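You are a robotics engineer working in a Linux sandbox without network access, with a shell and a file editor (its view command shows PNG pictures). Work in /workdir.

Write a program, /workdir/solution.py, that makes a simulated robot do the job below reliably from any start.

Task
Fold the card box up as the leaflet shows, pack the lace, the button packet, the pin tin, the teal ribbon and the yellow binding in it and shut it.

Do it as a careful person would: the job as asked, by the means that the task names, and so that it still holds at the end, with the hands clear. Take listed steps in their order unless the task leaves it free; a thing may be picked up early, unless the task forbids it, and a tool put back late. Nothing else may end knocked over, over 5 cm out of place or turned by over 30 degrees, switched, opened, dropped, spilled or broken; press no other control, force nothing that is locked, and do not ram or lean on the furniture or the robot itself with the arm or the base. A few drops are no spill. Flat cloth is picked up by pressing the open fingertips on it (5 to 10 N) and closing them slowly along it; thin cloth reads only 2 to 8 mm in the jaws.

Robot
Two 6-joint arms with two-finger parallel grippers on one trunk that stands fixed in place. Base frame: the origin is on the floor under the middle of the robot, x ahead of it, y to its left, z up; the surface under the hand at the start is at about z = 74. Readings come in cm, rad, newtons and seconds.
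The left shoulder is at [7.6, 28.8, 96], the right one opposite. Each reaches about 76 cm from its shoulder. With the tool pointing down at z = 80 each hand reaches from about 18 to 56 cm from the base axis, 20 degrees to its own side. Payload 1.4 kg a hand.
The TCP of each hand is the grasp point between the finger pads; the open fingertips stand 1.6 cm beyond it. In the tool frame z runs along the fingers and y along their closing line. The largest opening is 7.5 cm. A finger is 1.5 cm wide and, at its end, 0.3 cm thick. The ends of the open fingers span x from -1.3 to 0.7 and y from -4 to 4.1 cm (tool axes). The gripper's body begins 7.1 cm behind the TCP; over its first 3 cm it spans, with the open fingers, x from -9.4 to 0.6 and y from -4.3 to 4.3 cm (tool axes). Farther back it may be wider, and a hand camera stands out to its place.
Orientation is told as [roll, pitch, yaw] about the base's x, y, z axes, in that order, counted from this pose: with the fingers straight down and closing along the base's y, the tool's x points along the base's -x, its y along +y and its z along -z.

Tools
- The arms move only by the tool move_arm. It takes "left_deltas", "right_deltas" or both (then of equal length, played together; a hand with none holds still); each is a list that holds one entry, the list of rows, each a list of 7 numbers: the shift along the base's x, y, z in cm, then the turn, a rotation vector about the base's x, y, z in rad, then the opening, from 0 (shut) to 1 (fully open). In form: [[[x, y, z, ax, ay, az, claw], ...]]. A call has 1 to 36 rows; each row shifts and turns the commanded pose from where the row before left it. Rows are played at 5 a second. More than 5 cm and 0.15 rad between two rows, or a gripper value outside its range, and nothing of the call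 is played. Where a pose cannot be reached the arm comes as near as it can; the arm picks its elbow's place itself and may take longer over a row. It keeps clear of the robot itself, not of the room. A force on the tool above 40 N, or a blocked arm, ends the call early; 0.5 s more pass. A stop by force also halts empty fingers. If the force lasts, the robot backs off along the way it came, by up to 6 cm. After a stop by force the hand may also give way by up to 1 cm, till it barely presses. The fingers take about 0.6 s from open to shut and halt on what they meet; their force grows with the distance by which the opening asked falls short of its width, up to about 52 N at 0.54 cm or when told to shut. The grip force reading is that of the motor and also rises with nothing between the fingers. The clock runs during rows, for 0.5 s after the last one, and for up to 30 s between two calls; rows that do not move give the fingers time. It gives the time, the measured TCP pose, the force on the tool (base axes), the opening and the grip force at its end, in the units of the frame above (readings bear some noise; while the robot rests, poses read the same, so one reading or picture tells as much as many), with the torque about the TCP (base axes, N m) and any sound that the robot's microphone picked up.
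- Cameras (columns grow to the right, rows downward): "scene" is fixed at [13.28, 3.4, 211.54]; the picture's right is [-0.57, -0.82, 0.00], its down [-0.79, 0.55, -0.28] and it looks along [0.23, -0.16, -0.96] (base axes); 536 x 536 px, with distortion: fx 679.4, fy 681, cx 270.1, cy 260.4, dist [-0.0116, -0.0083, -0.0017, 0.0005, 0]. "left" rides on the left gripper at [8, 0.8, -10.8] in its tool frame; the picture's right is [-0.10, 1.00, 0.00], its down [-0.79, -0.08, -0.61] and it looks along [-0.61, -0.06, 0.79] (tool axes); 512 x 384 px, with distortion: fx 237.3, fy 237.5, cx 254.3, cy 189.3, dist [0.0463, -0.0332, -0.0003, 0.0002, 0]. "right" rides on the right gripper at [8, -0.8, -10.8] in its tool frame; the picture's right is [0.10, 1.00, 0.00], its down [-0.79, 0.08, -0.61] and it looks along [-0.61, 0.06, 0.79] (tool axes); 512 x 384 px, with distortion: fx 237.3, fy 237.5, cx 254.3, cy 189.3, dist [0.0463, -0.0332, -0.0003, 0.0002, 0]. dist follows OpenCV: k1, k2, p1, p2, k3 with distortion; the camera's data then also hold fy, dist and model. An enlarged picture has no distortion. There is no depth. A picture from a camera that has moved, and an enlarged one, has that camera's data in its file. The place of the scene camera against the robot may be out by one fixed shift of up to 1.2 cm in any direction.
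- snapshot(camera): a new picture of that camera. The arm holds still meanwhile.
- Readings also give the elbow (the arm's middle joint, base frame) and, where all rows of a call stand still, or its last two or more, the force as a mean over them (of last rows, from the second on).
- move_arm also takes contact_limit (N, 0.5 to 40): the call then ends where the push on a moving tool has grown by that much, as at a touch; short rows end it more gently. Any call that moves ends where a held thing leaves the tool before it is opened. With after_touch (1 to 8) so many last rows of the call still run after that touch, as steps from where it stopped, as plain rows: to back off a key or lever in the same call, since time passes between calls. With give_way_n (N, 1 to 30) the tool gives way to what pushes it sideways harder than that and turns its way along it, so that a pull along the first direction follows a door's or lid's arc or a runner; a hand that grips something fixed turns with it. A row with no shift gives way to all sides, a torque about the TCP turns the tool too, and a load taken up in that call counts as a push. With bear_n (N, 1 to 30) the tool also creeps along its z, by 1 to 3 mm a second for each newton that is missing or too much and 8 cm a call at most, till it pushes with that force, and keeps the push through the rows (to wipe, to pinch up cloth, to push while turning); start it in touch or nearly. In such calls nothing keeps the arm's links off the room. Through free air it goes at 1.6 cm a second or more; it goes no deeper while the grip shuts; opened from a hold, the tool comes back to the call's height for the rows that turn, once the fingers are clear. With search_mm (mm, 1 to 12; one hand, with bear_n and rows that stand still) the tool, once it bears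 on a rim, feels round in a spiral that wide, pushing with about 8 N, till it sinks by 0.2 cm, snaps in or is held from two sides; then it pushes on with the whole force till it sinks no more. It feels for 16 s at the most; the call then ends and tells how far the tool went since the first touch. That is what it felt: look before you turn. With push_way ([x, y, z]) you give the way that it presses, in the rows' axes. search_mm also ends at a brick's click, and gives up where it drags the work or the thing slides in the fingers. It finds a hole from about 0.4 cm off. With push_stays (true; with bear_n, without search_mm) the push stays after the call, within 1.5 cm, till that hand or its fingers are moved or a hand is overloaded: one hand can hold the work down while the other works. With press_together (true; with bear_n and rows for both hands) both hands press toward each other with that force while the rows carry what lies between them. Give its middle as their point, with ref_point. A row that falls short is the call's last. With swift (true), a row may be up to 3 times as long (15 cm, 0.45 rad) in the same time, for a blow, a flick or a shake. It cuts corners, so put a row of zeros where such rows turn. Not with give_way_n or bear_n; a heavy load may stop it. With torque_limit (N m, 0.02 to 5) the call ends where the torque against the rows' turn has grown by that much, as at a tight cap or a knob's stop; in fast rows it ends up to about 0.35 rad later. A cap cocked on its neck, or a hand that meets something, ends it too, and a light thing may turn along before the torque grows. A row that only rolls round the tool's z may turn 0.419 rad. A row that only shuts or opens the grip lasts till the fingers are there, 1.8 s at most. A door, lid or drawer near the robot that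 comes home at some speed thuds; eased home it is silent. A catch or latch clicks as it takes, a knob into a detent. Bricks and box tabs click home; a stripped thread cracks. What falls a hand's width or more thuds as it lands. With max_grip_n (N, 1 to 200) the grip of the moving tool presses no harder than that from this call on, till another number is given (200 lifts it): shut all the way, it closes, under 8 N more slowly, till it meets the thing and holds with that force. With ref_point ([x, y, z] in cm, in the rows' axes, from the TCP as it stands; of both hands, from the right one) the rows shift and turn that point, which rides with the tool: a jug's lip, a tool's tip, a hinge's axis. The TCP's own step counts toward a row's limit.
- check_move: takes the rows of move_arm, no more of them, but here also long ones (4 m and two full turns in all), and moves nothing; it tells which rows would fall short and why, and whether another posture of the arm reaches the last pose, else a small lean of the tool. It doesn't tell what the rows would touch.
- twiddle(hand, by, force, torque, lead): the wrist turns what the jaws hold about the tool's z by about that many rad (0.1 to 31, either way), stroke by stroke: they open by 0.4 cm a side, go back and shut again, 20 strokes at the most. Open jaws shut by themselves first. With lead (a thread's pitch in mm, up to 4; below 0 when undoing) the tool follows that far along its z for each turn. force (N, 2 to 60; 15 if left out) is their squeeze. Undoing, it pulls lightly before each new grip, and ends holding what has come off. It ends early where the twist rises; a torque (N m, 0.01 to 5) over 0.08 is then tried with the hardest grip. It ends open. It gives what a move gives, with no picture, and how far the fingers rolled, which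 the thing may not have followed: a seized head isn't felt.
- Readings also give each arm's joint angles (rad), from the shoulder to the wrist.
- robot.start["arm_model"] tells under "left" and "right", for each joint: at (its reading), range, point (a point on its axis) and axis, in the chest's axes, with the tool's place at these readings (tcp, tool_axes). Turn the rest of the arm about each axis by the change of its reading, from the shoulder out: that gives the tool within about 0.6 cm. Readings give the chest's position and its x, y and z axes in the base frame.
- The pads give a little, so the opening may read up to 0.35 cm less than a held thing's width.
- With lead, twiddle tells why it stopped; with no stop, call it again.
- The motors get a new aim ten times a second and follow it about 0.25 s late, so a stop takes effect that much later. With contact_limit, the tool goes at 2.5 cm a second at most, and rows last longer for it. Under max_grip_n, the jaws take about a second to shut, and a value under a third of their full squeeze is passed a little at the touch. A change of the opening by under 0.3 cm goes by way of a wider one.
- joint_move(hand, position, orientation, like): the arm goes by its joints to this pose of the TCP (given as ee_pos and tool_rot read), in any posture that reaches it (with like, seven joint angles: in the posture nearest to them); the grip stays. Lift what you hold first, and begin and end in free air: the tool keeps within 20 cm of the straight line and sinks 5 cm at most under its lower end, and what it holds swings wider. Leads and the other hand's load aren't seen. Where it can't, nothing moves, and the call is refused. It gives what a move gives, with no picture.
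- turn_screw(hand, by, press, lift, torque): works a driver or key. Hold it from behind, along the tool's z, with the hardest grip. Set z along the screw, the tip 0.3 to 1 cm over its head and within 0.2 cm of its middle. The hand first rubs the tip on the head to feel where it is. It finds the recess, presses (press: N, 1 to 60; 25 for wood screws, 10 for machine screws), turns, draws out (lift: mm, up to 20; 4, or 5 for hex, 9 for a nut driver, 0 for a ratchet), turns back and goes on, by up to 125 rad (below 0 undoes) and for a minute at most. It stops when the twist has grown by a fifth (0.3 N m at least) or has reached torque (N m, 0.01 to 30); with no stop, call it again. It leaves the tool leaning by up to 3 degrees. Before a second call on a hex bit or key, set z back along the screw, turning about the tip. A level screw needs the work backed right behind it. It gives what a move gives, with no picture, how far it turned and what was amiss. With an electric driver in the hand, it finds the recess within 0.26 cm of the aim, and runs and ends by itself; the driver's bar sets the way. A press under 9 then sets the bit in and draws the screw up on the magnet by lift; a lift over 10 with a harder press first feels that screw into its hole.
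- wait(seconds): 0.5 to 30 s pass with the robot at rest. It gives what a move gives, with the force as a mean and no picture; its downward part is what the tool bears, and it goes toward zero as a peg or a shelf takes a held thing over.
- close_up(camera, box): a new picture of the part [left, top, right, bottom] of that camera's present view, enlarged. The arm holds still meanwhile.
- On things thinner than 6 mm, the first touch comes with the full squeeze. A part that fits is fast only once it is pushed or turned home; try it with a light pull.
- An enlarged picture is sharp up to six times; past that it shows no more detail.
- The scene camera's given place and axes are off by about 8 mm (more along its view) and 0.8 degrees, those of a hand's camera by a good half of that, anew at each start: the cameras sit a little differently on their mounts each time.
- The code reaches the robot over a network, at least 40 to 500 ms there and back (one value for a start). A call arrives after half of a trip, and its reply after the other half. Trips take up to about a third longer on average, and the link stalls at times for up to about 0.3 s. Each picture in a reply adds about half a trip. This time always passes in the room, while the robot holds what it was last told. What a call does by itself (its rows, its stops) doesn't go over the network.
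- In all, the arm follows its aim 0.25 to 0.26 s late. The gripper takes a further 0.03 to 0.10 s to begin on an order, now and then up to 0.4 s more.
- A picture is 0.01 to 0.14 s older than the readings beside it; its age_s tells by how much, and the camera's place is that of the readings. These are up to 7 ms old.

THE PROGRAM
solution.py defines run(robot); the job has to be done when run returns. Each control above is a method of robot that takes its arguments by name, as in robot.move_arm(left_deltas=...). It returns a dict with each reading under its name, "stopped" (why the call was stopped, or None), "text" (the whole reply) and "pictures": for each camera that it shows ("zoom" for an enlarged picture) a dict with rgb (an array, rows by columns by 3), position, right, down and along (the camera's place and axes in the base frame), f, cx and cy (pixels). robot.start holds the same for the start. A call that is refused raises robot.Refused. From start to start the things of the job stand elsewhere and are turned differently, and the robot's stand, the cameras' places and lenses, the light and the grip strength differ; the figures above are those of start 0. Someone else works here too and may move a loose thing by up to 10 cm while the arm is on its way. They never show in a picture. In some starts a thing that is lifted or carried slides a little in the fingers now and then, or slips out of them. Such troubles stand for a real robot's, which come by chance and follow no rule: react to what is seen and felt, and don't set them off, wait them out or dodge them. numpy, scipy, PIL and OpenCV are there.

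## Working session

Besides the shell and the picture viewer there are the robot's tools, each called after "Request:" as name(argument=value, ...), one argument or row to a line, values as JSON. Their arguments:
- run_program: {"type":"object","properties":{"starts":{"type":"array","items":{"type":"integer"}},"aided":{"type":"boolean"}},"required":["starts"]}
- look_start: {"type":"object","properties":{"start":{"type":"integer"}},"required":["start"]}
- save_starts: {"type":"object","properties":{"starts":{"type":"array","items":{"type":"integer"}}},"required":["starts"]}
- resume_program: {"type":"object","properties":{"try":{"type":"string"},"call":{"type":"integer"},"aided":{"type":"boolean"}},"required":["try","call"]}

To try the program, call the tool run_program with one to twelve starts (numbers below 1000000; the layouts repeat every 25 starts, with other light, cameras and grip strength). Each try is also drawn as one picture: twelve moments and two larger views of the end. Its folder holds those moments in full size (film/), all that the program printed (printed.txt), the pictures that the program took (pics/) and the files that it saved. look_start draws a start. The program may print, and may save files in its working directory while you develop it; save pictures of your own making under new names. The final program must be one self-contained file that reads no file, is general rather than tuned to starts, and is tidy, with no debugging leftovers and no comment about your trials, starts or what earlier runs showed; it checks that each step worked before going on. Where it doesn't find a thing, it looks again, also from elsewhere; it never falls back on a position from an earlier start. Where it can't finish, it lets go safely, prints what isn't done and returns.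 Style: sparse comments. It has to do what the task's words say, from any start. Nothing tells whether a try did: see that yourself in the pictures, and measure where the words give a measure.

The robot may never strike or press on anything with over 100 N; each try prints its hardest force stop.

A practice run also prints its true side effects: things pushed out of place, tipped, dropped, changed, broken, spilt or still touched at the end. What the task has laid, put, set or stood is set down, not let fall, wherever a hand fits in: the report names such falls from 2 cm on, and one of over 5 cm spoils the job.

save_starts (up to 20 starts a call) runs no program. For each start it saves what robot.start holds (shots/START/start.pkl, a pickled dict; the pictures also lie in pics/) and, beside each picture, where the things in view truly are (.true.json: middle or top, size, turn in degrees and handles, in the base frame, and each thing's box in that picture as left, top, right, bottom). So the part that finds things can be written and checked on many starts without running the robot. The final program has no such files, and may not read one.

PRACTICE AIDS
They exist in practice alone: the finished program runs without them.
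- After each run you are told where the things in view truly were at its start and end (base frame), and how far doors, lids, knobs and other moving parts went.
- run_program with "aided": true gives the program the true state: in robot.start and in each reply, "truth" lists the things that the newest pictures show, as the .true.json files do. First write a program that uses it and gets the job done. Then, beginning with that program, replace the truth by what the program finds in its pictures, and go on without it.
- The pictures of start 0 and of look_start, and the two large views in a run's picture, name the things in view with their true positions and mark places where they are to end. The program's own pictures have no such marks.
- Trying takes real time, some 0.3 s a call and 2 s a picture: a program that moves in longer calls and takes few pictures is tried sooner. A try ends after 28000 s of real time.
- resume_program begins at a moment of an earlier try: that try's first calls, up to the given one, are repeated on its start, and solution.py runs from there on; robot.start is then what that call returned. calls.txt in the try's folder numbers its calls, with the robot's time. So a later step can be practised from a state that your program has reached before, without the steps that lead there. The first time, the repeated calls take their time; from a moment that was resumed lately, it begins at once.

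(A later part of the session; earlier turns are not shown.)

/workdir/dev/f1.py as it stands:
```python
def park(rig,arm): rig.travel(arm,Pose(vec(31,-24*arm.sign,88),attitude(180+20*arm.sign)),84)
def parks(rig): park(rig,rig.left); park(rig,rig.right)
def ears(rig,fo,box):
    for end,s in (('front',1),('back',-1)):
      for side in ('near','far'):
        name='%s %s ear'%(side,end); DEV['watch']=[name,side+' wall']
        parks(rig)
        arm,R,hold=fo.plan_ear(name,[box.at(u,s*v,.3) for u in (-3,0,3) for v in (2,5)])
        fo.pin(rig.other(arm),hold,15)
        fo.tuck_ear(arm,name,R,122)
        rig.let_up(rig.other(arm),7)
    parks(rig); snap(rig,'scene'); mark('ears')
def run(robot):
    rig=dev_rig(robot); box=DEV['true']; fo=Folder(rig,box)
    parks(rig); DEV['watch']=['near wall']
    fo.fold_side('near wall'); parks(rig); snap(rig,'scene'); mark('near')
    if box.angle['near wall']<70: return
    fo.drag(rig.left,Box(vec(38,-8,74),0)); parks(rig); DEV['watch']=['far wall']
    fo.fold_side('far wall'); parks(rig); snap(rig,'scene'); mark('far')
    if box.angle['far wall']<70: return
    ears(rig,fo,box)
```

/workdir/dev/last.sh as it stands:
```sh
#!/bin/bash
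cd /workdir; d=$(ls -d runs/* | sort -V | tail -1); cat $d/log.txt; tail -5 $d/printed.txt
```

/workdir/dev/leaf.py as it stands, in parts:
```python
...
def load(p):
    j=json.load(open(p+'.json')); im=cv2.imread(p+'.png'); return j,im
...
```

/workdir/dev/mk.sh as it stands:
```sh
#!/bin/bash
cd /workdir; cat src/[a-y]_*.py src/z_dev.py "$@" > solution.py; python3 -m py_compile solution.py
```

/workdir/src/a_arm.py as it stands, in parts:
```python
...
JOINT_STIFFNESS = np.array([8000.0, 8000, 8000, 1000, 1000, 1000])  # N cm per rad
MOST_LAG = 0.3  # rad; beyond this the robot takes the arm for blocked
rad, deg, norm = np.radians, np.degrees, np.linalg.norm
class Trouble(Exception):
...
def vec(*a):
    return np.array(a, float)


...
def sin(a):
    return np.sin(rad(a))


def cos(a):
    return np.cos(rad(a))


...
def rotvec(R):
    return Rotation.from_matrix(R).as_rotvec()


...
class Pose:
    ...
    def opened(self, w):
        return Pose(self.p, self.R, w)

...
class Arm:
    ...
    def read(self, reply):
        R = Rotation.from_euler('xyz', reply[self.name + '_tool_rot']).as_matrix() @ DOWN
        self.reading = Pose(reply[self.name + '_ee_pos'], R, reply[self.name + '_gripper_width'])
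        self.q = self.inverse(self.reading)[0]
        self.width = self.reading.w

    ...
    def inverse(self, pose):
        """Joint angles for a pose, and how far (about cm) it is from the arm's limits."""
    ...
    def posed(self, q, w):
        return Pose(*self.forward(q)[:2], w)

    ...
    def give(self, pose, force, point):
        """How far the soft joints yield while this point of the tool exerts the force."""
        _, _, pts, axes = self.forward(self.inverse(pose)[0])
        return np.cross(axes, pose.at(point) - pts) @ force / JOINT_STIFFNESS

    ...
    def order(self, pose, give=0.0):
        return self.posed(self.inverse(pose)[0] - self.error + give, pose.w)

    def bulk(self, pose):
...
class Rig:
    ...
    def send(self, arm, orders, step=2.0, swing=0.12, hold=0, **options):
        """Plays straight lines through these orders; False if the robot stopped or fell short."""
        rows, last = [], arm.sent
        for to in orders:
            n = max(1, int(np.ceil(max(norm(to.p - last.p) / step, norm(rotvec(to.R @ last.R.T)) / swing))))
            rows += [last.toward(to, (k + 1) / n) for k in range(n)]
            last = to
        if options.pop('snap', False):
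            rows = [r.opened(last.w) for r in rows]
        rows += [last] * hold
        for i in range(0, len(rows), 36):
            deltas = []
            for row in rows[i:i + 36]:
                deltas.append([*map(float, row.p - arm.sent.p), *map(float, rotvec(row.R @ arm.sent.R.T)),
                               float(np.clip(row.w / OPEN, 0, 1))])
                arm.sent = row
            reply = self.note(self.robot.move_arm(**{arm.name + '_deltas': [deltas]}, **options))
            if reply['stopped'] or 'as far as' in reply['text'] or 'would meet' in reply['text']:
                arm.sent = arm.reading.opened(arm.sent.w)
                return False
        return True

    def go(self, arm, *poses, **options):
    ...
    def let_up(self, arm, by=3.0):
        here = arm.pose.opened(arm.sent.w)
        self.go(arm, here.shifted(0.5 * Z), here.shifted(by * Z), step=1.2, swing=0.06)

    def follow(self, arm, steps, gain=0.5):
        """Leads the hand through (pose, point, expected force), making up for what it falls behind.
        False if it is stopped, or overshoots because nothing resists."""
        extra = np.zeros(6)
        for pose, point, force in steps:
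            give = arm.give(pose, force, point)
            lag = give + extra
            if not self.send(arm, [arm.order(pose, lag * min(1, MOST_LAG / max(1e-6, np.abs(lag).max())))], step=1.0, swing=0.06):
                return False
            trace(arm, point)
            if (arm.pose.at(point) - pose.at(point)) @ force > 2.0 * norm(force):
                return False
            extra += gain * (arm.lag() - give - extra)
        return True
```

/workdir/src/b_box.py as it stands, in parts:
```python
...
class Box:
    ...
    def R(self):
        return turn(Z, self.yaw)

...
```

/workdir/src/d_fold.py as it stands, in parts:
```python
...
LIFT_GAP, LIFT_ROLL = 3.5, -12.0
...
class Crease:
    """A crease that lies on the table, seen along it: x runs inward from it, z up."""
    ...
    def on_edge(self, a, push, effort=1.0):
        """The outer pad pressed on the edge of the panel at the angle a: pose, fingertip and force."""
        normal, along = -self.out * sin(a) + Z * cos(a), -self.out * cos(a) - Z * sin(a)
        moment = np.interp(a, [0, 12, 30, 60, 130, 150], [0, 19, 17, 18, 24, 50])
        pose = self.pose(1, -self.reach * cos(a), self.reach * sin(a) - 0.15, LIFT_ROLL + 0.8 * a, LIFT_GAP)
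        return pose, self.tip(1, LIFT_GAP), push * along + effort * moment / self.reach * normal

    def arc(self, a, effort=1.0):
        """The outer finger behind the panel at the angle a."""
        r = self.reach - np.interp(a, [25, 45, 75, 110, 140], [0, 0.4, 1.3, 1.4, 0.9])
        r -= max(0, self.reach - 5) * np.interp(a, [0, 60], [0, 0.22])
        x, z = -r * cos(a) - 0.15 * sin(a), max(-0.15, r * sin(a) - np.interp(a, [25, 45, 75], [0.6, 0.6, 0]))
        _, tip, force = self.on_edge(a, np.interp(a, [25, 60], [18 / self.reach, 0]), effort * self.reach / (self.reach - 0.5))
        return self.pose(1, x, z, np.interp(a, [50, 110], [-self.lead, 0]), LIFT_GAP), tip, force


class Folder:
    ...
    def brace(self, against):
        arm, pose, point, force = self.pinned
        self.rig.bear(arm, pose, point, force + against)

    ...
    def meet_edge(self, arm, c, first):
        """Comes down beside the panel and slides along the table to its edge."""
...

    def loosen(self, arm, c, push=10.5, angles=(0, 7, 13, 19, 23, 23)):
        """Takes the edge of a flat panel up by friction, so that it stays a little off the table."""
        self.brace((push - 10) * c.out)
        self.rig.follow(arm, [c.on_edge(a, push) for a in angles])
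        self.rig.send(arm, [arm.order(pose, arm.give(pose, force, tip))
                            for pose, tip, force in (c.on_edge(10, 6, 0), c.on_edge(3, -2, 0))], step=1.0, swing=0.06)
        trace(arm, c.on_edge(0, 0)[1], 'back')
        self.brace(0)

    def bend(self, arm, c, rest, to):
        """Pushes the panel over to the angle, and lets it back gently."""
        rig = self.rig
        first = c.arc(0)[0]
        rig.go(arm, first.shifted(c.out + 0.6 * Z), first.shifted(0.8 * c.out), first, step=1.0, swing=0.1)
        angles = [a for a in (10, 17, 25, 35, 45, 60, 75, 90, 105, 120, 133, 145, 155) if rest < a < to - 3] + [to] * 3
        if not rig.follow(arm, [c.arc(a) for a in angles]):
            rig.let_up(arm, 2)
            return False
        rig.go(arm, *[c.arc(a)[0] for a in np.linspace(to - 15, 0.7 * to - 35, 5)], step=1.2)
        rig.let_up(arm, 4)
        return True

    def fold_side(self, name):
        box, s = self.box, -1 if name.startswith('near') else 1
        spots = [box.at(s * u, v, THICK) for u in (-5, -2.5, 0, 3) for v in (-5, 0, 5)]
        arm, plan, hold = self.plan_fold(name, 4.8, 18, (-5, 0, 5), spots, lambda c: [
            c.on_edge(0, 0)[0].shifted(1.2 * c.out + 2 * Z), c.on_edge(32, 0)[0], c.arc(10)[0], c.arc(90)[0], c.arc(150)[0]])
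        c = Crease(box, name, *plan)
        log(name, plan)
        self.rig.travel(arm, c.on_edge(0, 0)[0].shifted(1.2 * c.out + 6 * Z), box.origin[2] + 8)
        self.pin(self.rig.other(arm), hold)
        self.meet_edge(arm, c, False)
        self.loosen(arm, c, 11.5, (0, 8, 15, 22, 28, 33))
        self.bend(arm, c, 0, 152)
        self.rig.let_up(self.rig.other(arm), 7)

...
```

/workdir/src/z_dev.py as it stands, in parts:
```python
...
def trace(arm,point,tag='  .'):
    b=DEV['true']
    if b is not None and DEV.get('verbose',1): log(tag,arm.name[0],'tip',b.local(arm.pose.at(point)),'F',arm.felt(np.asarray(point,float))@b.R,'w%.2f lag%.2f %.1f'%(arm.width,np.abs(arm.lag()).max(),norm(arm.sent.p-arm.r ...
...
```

```bash
cd /workdir; python3 - <<'E'
s=open('src/d_fold.py').read()
s=s.replace("LIFT_ROLL + 0.8 * a, LIFT_GAP)\n        return pose, self.tip(1, LIFT_GAP),","LIFT_ROLL + 0.8 * max(0, a - 8), 5)\n        return pose, self.tip(1, 5),")
s=s.replace("_, tip, force = self.on_edge(","_, _, force = self.on_edge(").replace("[-self.lead, 0]), LIFT_GAP), tip, force","[-self.lead, 0]), LIFT_GAP), self.tip(1, LIFT_GAP), force")
a=s.index('    def loosen('); b=s.index('    def bend(')
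s=s[:a]+'''    def loosen(self, arm, c, angles):
        """Takes the edge of a flat panel up by friction until the crease gives, so that it stays off the table."""
        pose, tip, force = c.on_edge(12, 13)
        push = min(15, 13 * MOST_LAG / np.abs(arm.give(pose, force, tip)).max())
        self.brace((push - 9) * c.out)
        held = self.rig.follow(arm, [c.on_edge(a, push) for a in angles])
        if held:
            self.rig.send(arm, [arm.order(pose, arm.give(pose, force, tip)) for pose, tip, force in
                                (c.on_edge(angles[-1] - 8, 6, 0), c.on_edge(12, -2, 0))], step=1.0, swing=0.06)
        else:
            self.rig.let_up(arm, 1.5)
        trace(arm, tip, 'back')
        self.brace(0)
        return held

'''+s[b:]
s=s.replace('''        self.meet_edge(arm, c, False)
        self.loosen(arm, c, 11.5, (0, 8, 15, 22, 28, 33))
''','''        for _ in range(3):
            c = Crease(box, name, *plan)
            self.meet_edge(arm, c, False)
            if self.loosen(arm, c, (0, 7, 13, 18, 23, 28, 33)):
                break
        else:
            raise Trouble('the %s does not come up' % name)
''')
open('src/d_fold.py','w').write(s)
E
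sed -i 's/MOST_LAG = 0.3 /MOST_LAG = 0.31 /' src/a_arm.py; dev/mk.sh dev/f1.py
```

```text
(no output)
```

Request:
run_program(
  starts=[14],
  aided=true,
)

```text
start 14: the program crashed; ended at 68 s after 37 calls; force stops 0; side effects: trim box is still touched; picture: runs/033_start14/film.png
truly, at the start (base frame, cm): card box middle [40.1, -4.6, 74.1], turned 10.0 degrees; lace middle [35.9, 34.5, 74.9], turned 166.0 degrees; card box inside top [40.1, -4.4, 74.3], turned 10.0 degrees; button packet middle [62.3, 33.9, 74.9], turned -16.0 degrees; pin tin middle [60.5, -25.9, 74.9], turned -12.0 degrees; teal ribbon middle [42.0, -30.7, 74.9], turned 151.0 degrees; yellow binding middle [49.5, -43.3, 74.9], turned 73.0 degrees; card box left back ear middle [26.9, 3.7, 74.1], turned to 0.0 degrees (shut 90.0, open 0.0); card box left lid wing middle [26.0, 14.1, 74.1], turned to 0.0 degrees (shut 90.0, open 0.0); card box back wall middle [38.2, 5.8, 74.1], turned to -0.0 degrees (shut 90.0, open 0.0); card box left side middle [28.7, -6.6, 74.1], turned to 0.0 degrees (shut 90.0, open 0.0); card box lid middle [36.4, 15.7, 74.1], turned to 0.0 degrees (shut 90.0, open 0.0); card box left front ear middle [30.6, -17.2, 74.1], turned to -0.0 degrees (shut 90.0, open 0.0); card box front wall middle [42.0, -15.0, 74.1], turned to -0.0 degrees (shut 90.0, open 0.0); card box wall top middle [42.5, -17.7, 74.1], turned to -0.0 degrees (shut 90.0, open 0.0); card box lid flap middle [34.7, 25.2, 74.1], turned to 0.0 degrees (shut 90.0, open 0.0)
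truly, at the end (base frame, cm): card box middle [42.9, -4.9, 74.1], turned 11.0 degrees; lace middle [35.9, 34.5, 74.9], turned 166.0 degrees; card box inside top [42.8, -4.7, 74.3], turned 11.0 degrees; button packet middle [62.3, 33.9, 74.9], turned -16.0 degrees; pin tin middle [60.5, -25.9, 74.9], turned -12.0 degrees; teal ribbon middle [42.0, -30.7, 74.9], turned 151.0 degrees; yellow binding middle [49.5, -43.3, 74.9], turned 73.0 degrees; card box right side middle [54.2, -2.6, 74.2], turned to 0.1 degrees (shut 90.0, open 0.0); card box right back ear middle [52.1, 7.7, 74.2], turned to 0.1 degrees (shut 90.0, open 0.0); card box back wall middle [40.8, 5.5, 74.1], turned to 0.0 degrees (shut 90.0, open 0.0); card box front wall middle [44.9, -15.3, 74.2], turned to 0.0 degrees (shut 90.0, open 0.0); card box right front ear middle [56.3, -13.1, 74.2], turned to 0.0 degrees (shut 90.0, open 0.0); card box wall top middle [45.5, -18.0, 74.2], turned to -0.0 degrees (shut 90.0, open 0.0); card box left side middle [31.5, -7.2, 74.2], turned to 0.0 degrees (shut 90.0, open 0.0); card box inner wall middle [46.0, -20.6, 74.2], turned to -0.0 degrees (shut 90.0, open 0.0); card box left back ear middle [29.4, 3.1, 74.2], turned to 0.1 degrees (shut 90.0, open 0.0)
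truly, parts that move: card box left back ear turns from 90 (shut) to 0 (open) degrees: 0 at the start, 0 to 0.1 on the way, 0.1 at the end; card box left lid wing turns from 90 (shut) to 0 (open) degrees: 0 at the start, 0 to 0 on the way, 0 at the end; card box back wall turns from 90 (shut) to 0 (open) degrees: -0 at the start, -0 to 0.1 on the way, 0 at the end; card box left side turns from 90 (shut) to 0 (open) degrees: 0 at the start, -0.1 to 1.1 on the way, 0 at the end; card box lid turns from 90 (shut) to 0 (open) degrees: 0 at the start, 0 to 0 on the way, 0 at the end; card box left front ear turns from 90 (shut) to 0 (open) degrees: -0 at the start, -0 to 0.1 on the way, 0.1 at the end; card box front wall turns from 90 (shut) to 0 (open) degrees: -0 at the start, -0 to -0 on the way, 0 at the end; card box wall top turns from 90 (shut) to 0 (open) degrees: -0 at the start, -0 to -0 on the way, -0 at the end
Traceback (most recent call last):
  File "solution.py", line 671, in run
    fo.fold_side('near wall'); parks(rig); snap(rig,'scene'); mark('near')
    ~~~~~~~~~~~~^^^^^^^^^^^^^
  File "solution.py", line 535, in fold_side
    raise Trouble('the %s does not come up' % name)
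<run_path>.Trouble: the near wall does not come up
```

```bash
cd /workdir; dev/last.sh | cut -c1-160 | sed 's/ w[0-9.]* lag/ /'
```

```text
pair right hold [5.74 0.59 1.7 ] [-0.12 -0.63 -0.77] room 3.0 merit 5.6
near wall (0, -1, 12, 4.8, 18)
touch r tip [-14.98   0.07   0.04] F [ 1.95  1.05 -9.27] 0.03 0.8 (40.1 -4.6 10) nW0
slide r tip [-13.84  -0.07   0.12] F [ 7.02  0.23 -5.8 ] 0.13 4.2 (40.1 -4.6 10) nW0
  . r tip [-13.49  -0.09   0.25] F [14.48  0.36 -0.79] 0.28 11.5 (40.1 -4.6 10) nW0
NOTE ['stopped in row 1 (right hand): the arm was blocked (hand on something outside); the commanded pose is now the measured one']
back r tip [-13.91   0.01   1.71] F [-1.46  0.07  1.45] 0.04 0.7 (40.1 -4.6 10) nW1
touch r tip [-13.86   0.06   0.29] F [ 0.64  1.34 -8.2 ] 0.03 1.6 (42.2 -4.9 12) nW-0
slide r tip [-8.66  1.26  1.58] F [-2.57 -0.24  2.76] 0.05 0.9 (42.5 -4.9 12) nW-0
  . r tip [1.93 1.68 6.6 ] F [-0.17 -0.1   0.81] 0.02 0.4 (42.2 -4.7 12) nW-0
back r tip [2.81 1.63 7.65] F [-5.31 -0.77  5.52] 0.06 0.8 (42.1 -4.7 12) nW0
touch r tip [-13.94   0.01   0.28] F [ 0.56  1.44 -7.92] 0.03 1.6 (42.8 -4.9 12) nW-0
slide r tip [-8.69  1.3   1.73] F [-2.   -0.13  1.45] 0.04 1.0 (43.1 -4.9 12) nW-0
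  . r tip [1.8  1.48 6.21] F [-0.43 -0.26  2.15] 0.02 1.1 (42.4 -4.7 11) nW0
back r tip [1.82 1.38 6.41] F [-5.02 -1.14  7.4 ] 0.05 1.3 (42.4 -4.7 11) nW0
    fo.fold_side('near wall'); parks(rig); snap(rig,'scene'); mark('near')
    ~~~~~~~~~~~~^^^^^^^^^^^^^
  File "solution.py", line 535, in fold_side
    raise Trouble('the %s does not come up' % name)
<run_path>.Trouble: the near wall does not come up
```

```bash
cd /workdir; cat > /tmp/t.py <<'E'
import pickle
for f in ('a_arm','b_box','d_fold'): exec(open('src/%s.py'%f).read())
np.set_printoptions(precision=2,suppress=True)
s=pickle.load(open('shots/14/start.pkl','rb')); arm=Arm('right',s)
def case(tag,box,name,plan,a,roll,F):
    c=Crease(box,name,*plan); pose=c.pose(1,-c.reach*cos(a),c.reach*sin(a),roll,3.5); tip=c.tip(1,3.5)
    g=arm.give(pose,box.R@F,tip); o=arm.order(pose,g)
    print(tag,g,'dist %.1f ang %.2f'%(norm(o.p-pose.p),norm(rotvec(o.R@pose.R.T))))
b=Box([37.5,-7.3,74],6)
case('021 ok',b,'far wall',(5,-1,-15,4.8),11,-12,vec(-13.04,.5,1.26))
case('022 ok',b,'far wall',(5,-1,-15,4.8),19,-12,vec(-11.65,-.46,1.82))
b=Box([40.1,-4.6,74],10)
case('032 ok',b,'near wall',(0,-1,12,4.8),14,0,vec(11.34,.34,1.34))
case('033 ok',b,'near wall',(0,-1,12,4.8),0,-12,vec(14.48,.36,-.79))
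case('033 blocked',b,'near wall',(0,-1,12,4.8),4,-12,vec(14.6,.36,1.3))
b=Box([38.3,-7.7,74],1)
case('029 ok',b,'top',(1.5,1,12,5.1),5,-12,vec(-.5,15.3,1.64))
E
python3 /tmp/t.py
```

```text
021 ok [ 0.03  0.03  0.05  0.31 -0.02 -0.05] dist 8.7 ang 0.38
022 ok [ 0.02  0.02  0.04  0.28 -0.01 -0.04] dist 7.7 ang 0.33
032 ok [-0.03 -0.03 -0.05 -0.24  0.12 -0.06] dist 9.7 ang 0.35
033 ok [-0.03 -0.03 -0.06 -0.28  0.17 -0.07] dist 11.3 ang 0.41
033 blocked [-0.03 -0.03 -0.07 -0.29  0.17 -0.07] dist 11.9 ang 0.43
029 ok [ 0.06 -0.01 -0.   -0.01 -0.28  0.08] dist 6.9 ang 0.29
```

```bash
cd /workdir; python3 - <<'E'
s=open('src/a_arm.py').read()
s=s.replace("MOST_LAG = 0.31  # rad; beyond this the robot takes the arm for blocked\n","")
s=s.replace('''        return self.posed(self.inverse(pose)[0] - self.error + give, pose.w)
''','''        """The command that brings the hand to the pose; one too far ahead would count as a blocked arm."""
        q = self.inverse(pose)[0] - self.error
        if np.any(give):
            here, ahead = self.posed(q, 0), self.posed(q + give, 0)
            q = q + give / max(1, np.abs(give).max() / 0.3, norm(ahead.p - here.p) / 10.3,
                               norm(rotvec(ahead.R @ here.R.T)) / 0.37)
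        return self.posed(q, pose.w)
''')
s=s.replace('''            lag = give + extra
            if not self.send(arm, [arm.order(pose, lag * min(1, MOST_LAG / max(1e-6, np.abs(lag).max())))], step=1.0, swing=0.06):''','''            if not self.send(arm, [arm.order(pose, give + extra)], step=1.0, swing=0.06):''')
s=s.replace('''            if reply['stopped'] or 'as far as' in reply['text'] or 'would meet' in reply['text']:
                arm.sent = arm.reading.opened(arm.sent.w)
                return False
''','''            if reply['stopped'] or 'as far as' in reply['text'] or 'would meet' in reply['text']:
                for each in self.arms if reply['stopped'] else [arm]:
                    each.sent = each.reading.opened(each.sent.w)
                return False
''')
open('src/a_arm.py','w').write(s)
s=open('src/d_fold.py').read()
s=s.replace('''        pose, tip, force = c.on_edge(12, 13)
        push = min(15, 13 * MOST_LAG / np.abs(arm.give(pose, force, tip)).max())
''','''        push, tip = 12.5, c.tip(1, 5)
''')
open('src/d_fold.py','w').write(s)
E
grep -h -A3 'was blocked' runs/033*/printed.txt | head -5; dev/mk.sh dev/f1.py
```

```text
(no output)
```

Request:
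run_program(
  starts=[14],
  aided=true,
)

```text
start 14: the program crashed; ended at 68 s after 40 calls; force stops 0; side effects: trim box is still touched; picture: runs/034_start14/film.png
truly, at the start (base frame, cm): card box middle [40.1, -4.6, 74.1], turned 10.0 degrees; lace middle [35.9, 34.5, 74.9], turned 166.0 degrees; card box inside top [40.1, -4.4, 74.3], turned 10.0 degrees; button packet middle [62.3, 33.9, 74.9], turned -16.0 degrees; pin tin middle [60.5, -25.9, 74.9], turned -12.0 degrees; teal ribbon middle [42.0, -30.7, 74.9], turned 151.0 degrees; yellow binding middle [49.5, -43.3, 74.9], turned 73.0 degrees; card box left back ear middle [26.9, 3.7, 74.1], turned to 0.0 degrees (shut 90.0, open 0.0); card box left lid wing middle [26.0, 14.1, 74.1], turned to 0.0 degrees (shut 90.0, open 0.0); card box back wall middle [38.2, 5.8, 74.1], turned to -0.0 degrees (shut 90.0, open 0.0); card box left side middle [28.7, -6.6, 74.1], turned to 0.0 degrees (shut 90.0, open 0.0); card box lid middle [36.4, 15.7, 74.1], turned to 0.0 degrees (shut 90.0, open 0.0); card box left front ear middle [30.6, -17.2, 74.1], turned to -0.0 degrees (shut 90.0, open 0.0); card box front wall middle [42.0, -15.0, 74.1], turned to -0.0 degrees (shut 90.0, open 0.0); card box wall top middle [42.5, -17.7, 74.1], turned to -0.0 degrees (shut 90.0, open 0.0); card box lid flap middle [34.7, 25.2, 74.1], turned to 0.0 degrees (shut 90.0, open 0.0)
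truly, at the end (base frame, cm): card box middle [40.9, -4.5, 74.1], turned 11.0 degrees; lace middle [35.9, 34.5, 74.9], turned 166.0 degrees; card box inside top [40.9, -4.4, 74.3], turned 11.0 degrees; button packet middle [62.3, 33.9, 74.9], turned -16.0 degrees; pin tin middle [60.5, -25.9, 74.9], turned -12.0 degrees; teal ribbon middle [42.0, -30.7, 74.9], turned 151.0 degrees; yellow binding middle [49.5, -43.3, 74.9], turned 73.0 degrees; card box right side middle [52.3, -2.4, 74.2], turned to 0.4 degrees (shut 90.0, open 0.0); card box back wall middle [39.0, 5.9, 74.1], turned to 0.1 degrees (shut 90.0, open 0.0); card box right back ear middle [50.3, 7.9, 74.2], turned to 0.3 degrees (shut 90.0, open 0.0); card box left side middle [29.5, -6.7, 74.1], turned to 0.0 degrees (shut 90.0, open 0.0); card box front wall middle [42.9, -14.9, 74.2], turned to 0.3 degrees (shut 90.0, open 0.0); card box right front ear middle [54.2, -13.0, 74.2], turned to 0.3 degrees (shut 90.0, open 0.0); card box left back ear middle [27.6, 3.7, 74.2], turned to 0.1 degrees (shut 90.0, open 0.0); card box wall top middle [43.4, -17.6, 74.2], turned to -0.0 degrees (shut 90.0, open 0.0); card box left front ear middle [31.5, -17.2, 74.2], turned to 0.1 degrees (shut 90.0, open 0.0)
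truly, parts that move: card box left back ear turns from 90 (shut) to 0 (open) degrees: 0 at the start, 0 to 0.1 on the way, 0.1 at the end; card box left lid wing turns from 90 (shut) to 0 (open) degrees: 0 at the start, 0 to 0 on the way, 0 at the end; card box back wall turns from 90 (shut) to 0 (open) degrees: -0 at the start, -0 to 0.1 on the way, 0.1 at the end; card box left side turns from 90 (shut) to 0 (open) degrees: 0 at the start, -0.1 to 2 on the way, 0 at the end; card box lid turns from 90 (shut) to 0 (open) degrees: 0 at the start, 0 to 0 on the way, 0 at the end; card box left front ear turns from 90 (shut) to 0 (open) degrees: -0 at the start, -0 to 0.1 on the way, 0.1 at the end; card box front wall turns from 90 (shut) to 0 (open) degrees: -0 at the start, -0 to 0.4 on the way, 0.3 at the end; card box wall top turns from 90 (shut) to 0 (open) degrees: -0 at the start, -0 to -0 on the way, -0 at the end
Traceback (most recent call last):
  File "solution.py", line 675, in run
    fo.fold_side('near wall'); parks(rig); snap(rig,'scene'); mark('near')
    ~~~~~~~~~~~~^^^^^^^^^^^^^
  File "solution.py", line 539, in fold_side
    raise Trouble('the %s does not come up' % name)
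<run_path>.Trouble: the near wall does not come up
```

```bash
cd /workdir; dev/last.sh | cut -c1-160 | sed 's/ w[0-9.]* lag/ /'
```

```text
pair right hold [5.74 0.59 1.7 ] [-0.12 -0.63 -0.77] room 3.0 merit 5.6
near wall (0, -1, 12, 4.8, 18)
touch r tip [-14.99   0.06   0.06] F [ 2.01  1.07 -9.53] 0.03 0.8 (40.1 -4.6 10) nW0
slide r tip [-13.88  -0.13   0.12] F [ 7.03  0.3  -5.78] 0.13 4.2 (40.1 -4.6 10) nW0
  . r tip [-13.64   0.07   0.41] F [11.37  0.6  -0.93] 0.23 9.1 (40.8 -4.5 11) nW2
NOTE ['stopped in row 1 (right hand): the arm was blocked (hand on something outside); the commanded pose is now the measured one']
back r tip [-13.8    0.2    2.01] F [-1.63 -0.12  0.92] 0.03 1.1 (40.8 -4.5 11) nW1
touch r tip [-13.77   0.35   0.3 ] F [ 0.41  1.11 -7.99] 0.03 1.7 (40.8 -4.5 11) nW-0
slide r tip [-8.45  1.29  1.75] F [-1.83 -0.04  0.77] 0.04 1.1 (40.8 -4.5 11) nW0
NOTE ['right hand out of reach, approached as far as the arm can: row 12 (row 12: the arm would meet the other arm; short by 0.6 cm and 0.017 rad)']
back r tip [1.65 2.15 7.53] F [-2.42 -0.65  3.03] 0.01 0.4 (40.8 -4.5 11) nW0
touch r tip [-14.54  -0.08   0.06] F [ 1.16  0.93 -7.78] 0.02 1.0 (40.8 -4.5 10) nW0
slide r tip [-13.82  -0.24   0.12] F [ 6.99  0.24 -5.49] 0.12 4.3 (40.8 -4.5 10) nW0
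  . r tip [-13.54  -0.01   0.19] F [12.2   0.18 -0.26] 0.25 10.0 (40.8 -4.5 11) nW0
  . r tip [-13.56   0.     0.37] F [10.86 -0.17  4.76] 0.23 10.2 (40.9 -4.5 11) nW1
  . r tip [-4.72  2.73  4.42] F [-1.77 -1.29  5.2 ] 0.03 1.1 (40.9 -4.5 11) nW0
back r tip [-4.28  2.92  5.89] F [-1.57 -0.57  1.98] 0.02 0.4 (40.9 -4.5 11) nW0
    fo.fold_side('near wall'); parks(rig); snap(rig,'scene'); mark('near')
    ~~~~~~~~~~~~^^^^^^^^^^^^^
  File "solution.py", line 539, in fold_side
    raise Trouble('the %s does not come up' % name)
<run_path>.Trouble: the near wall does not come up
```

```bash
cd /workdir; ls; ls src dev runs; wc -l src/* dev/*.py
```

```text
__pycache__
dev
pics
runs
shots
solution.py
src
start0
dev:
e1.py
e2.py
e3.py
e4.py
e5.py
e6.py
e7.py
e8.py
e9.py
f1.py
f2.py
geo.py
ik.py
last.sh
leaf.py
mk.sh
pinch.py
rect.py
servo.py
sheet.py
stiff.py
top.py
x_core.py
x_dev.py

runs:
002_start0
003_start0
004_start11
005_start11
006_start14
007_start14
008_start14
009_start6
010_start6
011_start7
012_start7
013_start6
014_start6
015_start14
016_start14
017_start14
018_start14
019_start14
020_start14
021_start14
022_start14
023_start14
024_start14
025_start14
026_start14
027_start14
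028_start14
029_start14
030_start14
031_start14
032_start14
033_start14
034_start14

src:
a_arm.py
b_box.py
d_fold.py
z_dev.py
  294 src/a_arm.py
   79 src/b_box.py
  231 src/d_fold.py
   55 src/z_dev.py
   23 dev/e1.py
   34 dev/e2.py
   32 dev/e3.py
   34 dev/e4.py
   24 dev/e5.py
   28 dev/e6.py
   33 dev/e7.py
   44 dev/e8.py
   28 dev/e9.py
   21 dev/f1.py
   14 dev/f2.py
   18 dev/geo.py
   21 dev/ik.py
   21 dev/leaf.py
   33 dev/pinch.py
   10 dev/rect.py
   36 dev/servo.py
   15 dev/sheet.py
   20 dev/stiff.py
   15 dev/top.py
  135 dev/x_core.py
   52 dev/x_dev.py
 1350 total
```

```bash
cd /workdir; cat src/a_arm.py
```

```text
import itertools

import cv2
import numpy as np
from scipy.spatial.transform import Rotation

X, Y, Z = np.eye(3)
DOWN = np.diag([-1.0, 1.0, -1.0])
OPEN = 7.5
JOINT_STIFFNESS = np.array([8000.0, 8000, 8000, 1000, 1000, 1000])  # N cm per rad
rad, deg, norm = np.radians, np.degrees, np.linalg.norm


class Trouble(Exception):
    pass


def vec(*a):
    return np.array(a, float)


def unit(v):
    return np.asarray(v, float) / norm(v)


def sin(a):
    return np.sin(rad(a))


def cos(a):
    return np.cos(rad(a))


def wrap(a, period=360):
    return (a + period / 2) % period - period / 2


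def rot(v):
    return cv2.Rodrigues(np.asarray(v, float))[0]


def turn(axis, angle):
    return rot(np.asarray(axis, float) * rad(angle))


def rotvec(R):
    return Rotation.from_matrix(R).as_rotvec()


def heading(a):
    return vec(cos(a), sin(a), 0)


def bearing(v):
    return deg(np.arctan2(v[1], v[0]))


def attitude(camera, toward=0.0, lean=0.0):
    """Fingers down, the camera on the side `camera`, the wrist then leaned over to the side `toward`."""
    return turn(np.cross(Z, heading(toward)), lean) @ turn(Z, camera - 180) @ DOWN


class Pose:
    """TCP place, tool axes and the opening in cm."""

    def __init__(self, p, R, w=0.0):
        self.p, self.R, self.w = np.asarray(p, float), R, w

    @classmethod
    def placing(cls, point, at, R, w=0.0):
        return cls(at - R @ point, R, w)

    def at(self, point):
        return self.p + np.asarray(point, float) @ self.R.T

    def shifted(self, d):
        return Pose(self.p + d, self.R, self.w)

    def opened(self, w):
        return Pose(self.p, self.R, w)

    def toward(self, other, t):
        return Pose(self.p + t * (other.p - self.p), rot(t * rotvec(other.R @ self.R.T)) @ self.R,
                    self.w + t * (other.w - self.w))


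def finger_points(w, depths=(0.0, 1.5, 3.0)):
    """Corners of both fingers' cross sections at these distances from their ends, in the tool frame."""
    return np.array([(x, s * (w / 2 + y), 1.6 - d) for d in depths for s in (-1, 1)
                     for x in (0.6, -0.5 - d) for y in (0, 0.3 + 0.34 * d)])


def finger_section(R, height, w=0.0):
    """The fingers' level cross section this high above their ends, as offsets from the TCP."""
    low, high = finger_points(w, [0]) @ R.T, finger_points(w, [1]) @ R.T
    return low + (high - low) * ((1.6 * R[2, 2] + height - low[:, 2]) / (high - low)[:, 2])[:, None]


def hand_bulk(pose):
    y = pose.w / 2
    return (pose.at([(0, y, 0), (0, -y, 0), (-2, y, -4), (-2, -y, -4), (-4.4, 0, -9.5), (-4.4, 0, -16), (3, 0, -12),
                     (8, 0, -11.5)]), vec(1.5, 1.5, 3.2, 3.2, 6.2, 5, 1.5, 2.6))


class Arm:
    def __init__(self, name, start):
        self.name, self.sign = name, 1.0 if name == 'right' else -1.0
        model, chest = start['arm_model'][name], np.array(start['chest position'])
        self.live = [0, 1, 3, 4, 5, 6]
        self.home, self.limits = np.array(model['at'])[self.live], np.array(model['range'])[self.live]
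        self.points = np.array(model['point'])[self.live] + chest
        self.axes = np.array([unit(model['axis'][i]) for i in self.live])
        self.tcp = np.array(model['tcp']) + chest
        self.tool = Rotation.from_matrix(np.array(model['tool_axes']).T).as_matrix()
        tcp, _, pts, _ = self.forward(np.zeros(6))
        self.foot = vec(*pts[0, :2], pts[1, 2])
        self.offset, self.upper = pts[1, 0] - pts[0, 0], pts[2, 2] - pts[1, 2]
        fore = pts[3] - pts[2]
        self.fore, self.crank = norm(fore[::2]), np.arctan2(-fore[0], fore[2])
        self.wrist = pts[4, 2] - pts[3, 2]
        self.hand = vec(tcp[0] - pts[5, 0], 0, abs(tcp[1] - pts[0, 1]))
        self.error = np.zeros(6)  # true joint angles less their readings
        self.read(start)
        self.sent = self.reading

    def read(self, reply):
        R = Rotation.from_euler('xyz', reply[self.name + '_tool_rot']).as_matrix() @ DOWN
        self.reading = Pose(reply[self.name + '_ee_pos'], R, reply[self.name + '_gripper_width'])
        self.q = self.inverse(self.reading)[0]
        self.width = self.reading.w

    def forward(self, q):
        R, t, pts, axes = np.eye(3), np.zeros(3), [], []
        for p, a, d in zip(self.points, self.axes, q - self.home):
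            pts.append(R @ p + t)
            axes.append(R @ a)
            S = rot(a * d)
            t, R = t + R @ (p - S @ p), R @ S
        return R @ self.tcp + t, R @ self.tool, np.array(pts), np.array(axes)

    def inverse(self, pose):
        """Joint angles for a pose, and how far (about cm) it is from the arm's limits."""
        z = pose.R[:, 2]
        w = pose.p - pose.R @ self.hand - self.foot
        azimuth = np.arctan2(w[1], w[0])
        out = vec(np.cos(azimuth), np.sin(azimuth), 0)
        pitch = np.arctan2(z @ out, z[2]) % (2 * np.pi)
        r, up = w @ out - self.offset - self.wrist * np.sin(pitch), w[2] - self.wrist * np.cos(pitch)
        d, a, b = np.hypot(r, up), self.upper, self.fore
        bend = np.arccos(np.clip((d * d - a * a - b * b) / (2 * a * b), -1, 1))
        q2, q3 = np.arctan2(r, up) - np.arctan2(b * np.sin(bend), a + b * np.cos(bend)), bend + self.crank
        x0 = np.cos(pitch) * out - np.sin(pitch) * Z
        swing = np.arccos(np.clip(self.sign * (z[1] * out[0] - z[0] * out[1]), -1, 1))
        roll = self.sign * np.arctan2(-x0 @ pose.R[:, 1], x0 @ pose.R[:, 0])
        q = vec(self.sign * azimuth, q2, q3, pitch - q2 - q3, swing, roll)
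        return q, min(a + b - d, 20 * np.minimum(q - self.limits[:, 0], self.limits[:, 1] - q).min())

    def slack(self, pose):
        """How far (about cm) the pose is from the arm's limits and from the robot's body."""
        centres, radii = hand_bulk(pose)
        plate = norm(np.maximum(0, centres[:, ::2] - (15, 85)), axis=1)
        shoulder = np.hypot(norm(centres[:, :2] - self.foot[:2], axis=1) - 7.5, np.maximum(0, centres[:, 2] - 103))
        return min(self.inverse(pose)[1], 1 + (np.minimum(plate, shoulder) - radii).min())

    def posed(self, q, w):
        return Pose(*self.forward(q)[:2], w)

    @property
    def pose(self):
        return self.posed(self.q + self.error, self.width)

    def give(self, pose, force, point):
        """How far the soft joints yield while this point of the tool exerts the force."""
        _, _, pts, axes = self.forward(self.inverse(pose)[0])
        return np.cross(axes, pose.at(point) - pts) @ force / JOINT_STIFFNESS

    def lag(self):
        return self.inverse(self.sent)[0] - self.q

    def felt(self, point):
        """The force that this point of the tool exerts, judged by the joints' lag."""
        p, R, pts, axes = self.forward(self.q)
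        root = np.sqrt(JOINT_STIFFNESS)
        return np.linalg.lstsq(np.cross(axes, p + R @ point - pts) / root[:, None], self.lag() * root, rcond=None)[0]

    def order(self, pose, give=0.0):
        """The command that brings the hand to the pose; one too far ahead would count as a blocked arm."""
        q = self.inverse(pose)[0] - self.error
        if np.any(give):
            here, ahead = self.posed(q, 0), self.posed(q + give, 0)
            q = q + give / max(1, np.abs(give).max() / 0.3, norm(ahead.p - here.p) / 10.3,
                               norm(rotvec(ahead.R @ here.R.T)) / 0.37)
        return self.posed(q, pose.w)

    def bulk(self, pose):
        """Spheres round the hand and forearm: centres and radii."""
        _, _, pts, axes = self.forward(self.inverse(pose)[0])
        centres, radii = hand_bulk(pose)
        return np.vstack([centres, np.linspace(pts[3], pts[2], 4)]), np.r_[radii, 5, 4.2, 4.2, 4.2]


def gap(a, b):
    return (norm(a[0][:, None] - b[0], axis=2) - a[1][:, None] - b[1]).min()


class Rig:
    def __init__(self, robot):
        self.robot, self.reply = robot, robot.start
        self.left, self.right = self.arms = Arm('left', robot.start), Arm('right', robot.start)

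    def other(self, arm):
        return self.left if arm is self.right else self.right

    def note(self, reply):
        if 'left_ee_pos' in reply:
            self.reply = reply
            for arm in self.arms:
                arm.read(reply)
        return reply

    def send(self, arm, orders, step=2.0, swing=0.12, hold=0, **options):
        """Plays straight lines through these orders; False if the robot stopped or fell short."""
        rows, last = [], arm.sent
        for to in orders:
            n = max(1, int(np.ceil(max(norm(to.p - last.p) / step, norm(rotvec(to.R @ last.R.T)) / swing))))
            rows += [last.toward(to, (k + 1) / n) for k in range(n)]
            last = to
        if options.pop('snap', False):
            rows = [r.opened(last.w) for r in rows]
        rows += [last] * hold
        for i in range(0, len(rows), 36):
            deltas = []
            for row in rows[i:i + 36]:
                deltas.append([*map(float, row.p - arm.sent.p), *map(float, rotvec(row.R @ arm.sent.R.T)),
                               float(np.clip(row.w / OPEN, 0, 1))])
                arm.sent = row
            reply = self.note(self.robot.move_arm(**{arm.name + '_deltas': [deltas]}, **options))
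            if reply['stopped'] or 'as far as' in reply['text'] or 'would meet' in reply['text']:
                for each in self.arms if reply['stopped'] else [arm]:
                    each.sent = each.reading.opened(each.sent.w)
                return False
        return True

    def go(self, arm, *poses, **options):
        return self.send(arm, [arm.order(p) for p in poses], **options)

    def travel(self, arm, goal, height):
        """Rises to the height, goes by the joints to above the goal and comes down to it."""
        def above(pose):
            return pose.shifted(Z * max(0, height - pose.at(finger_points(pose.w))[:, 2].min()))
        here = arm.pose.opened(arm.sent.w)
        qa, qb = arm.inverse(above(here))[0], arm.inverse(above(goal))[0]
        n = int(np.abs(qb - qa).max() / 0.2) + 1
        way = [above(arm.posed(qa + (qb - qa) * k / n, goal.w if k else here.w)) for k in range(n + 1)]
        return self.go(arm, *way, goal, step=3.5, swing=0.14, snap=True)

    def settle(self, arm, pose, rounds=2):
        """Takes up the joints' friction, so that the hand truly stands at the pose."""
        for _ in range(rounds):
            if norm(arm.pose.p - pose.p) < 0.15:
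                break
            self.send(arm, [arm.order(pose, 0.8 * arm.lag())])

    def touch(self, arm, pose, point, depth=1.8):
        """Lowers the hand until it bears lightly on what lies under the point; gives the pose there."""
        self.go(arm, pose.shifted(0.5 * Z), step=1.0)
        for down in np.arange(0.3, depth, 0.45):
            before = arm.pose.at(point)[2]
            self.go(arm, pose.shifted(-down * Z), step=0.4)
            if before - arm.pose.at(point)[2] < 0.15:
                break
        return arm.pose.opened(pose.w)

    def bear(self, arm, pose, point, force, **options):
        sunk = pose.shifted(0.015 * force[2] * Z)
        return self.send(arm, [arm.order(sunk, arm.give(pose, force, point))], step=0.8, swing=0.05, **options)

    def let_up(self, arm, by=3.0):
        here = arm.pose.opened(arm.sent.w)
        self.go(arm, here.shifted(0.5 * Z), here.shifted(by * Z), step=1.2, swing=0.06)

    def follow(self, arm, steps, gain=0.5):
        """Leads the hand through (pose, point, expected force), making up for what it falls behind.
        False if it is stopped, or overshoots because nothing resists."""
        extra = np.zeros(6)
        for pose, point, force in steps:
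            give = arm.give(pose, force, point)
            if not self.send(arm, [arm.order(pose, give + extra)], step=1.0, swing=0.06):
                return False
            trace(arm, point)
            if (arm.pose.at(point) - pose.at(point)) @ force > 2.0 * norm(force):
                return False
            extra += gain * (arm.lag() - give - extra)
        return True
```

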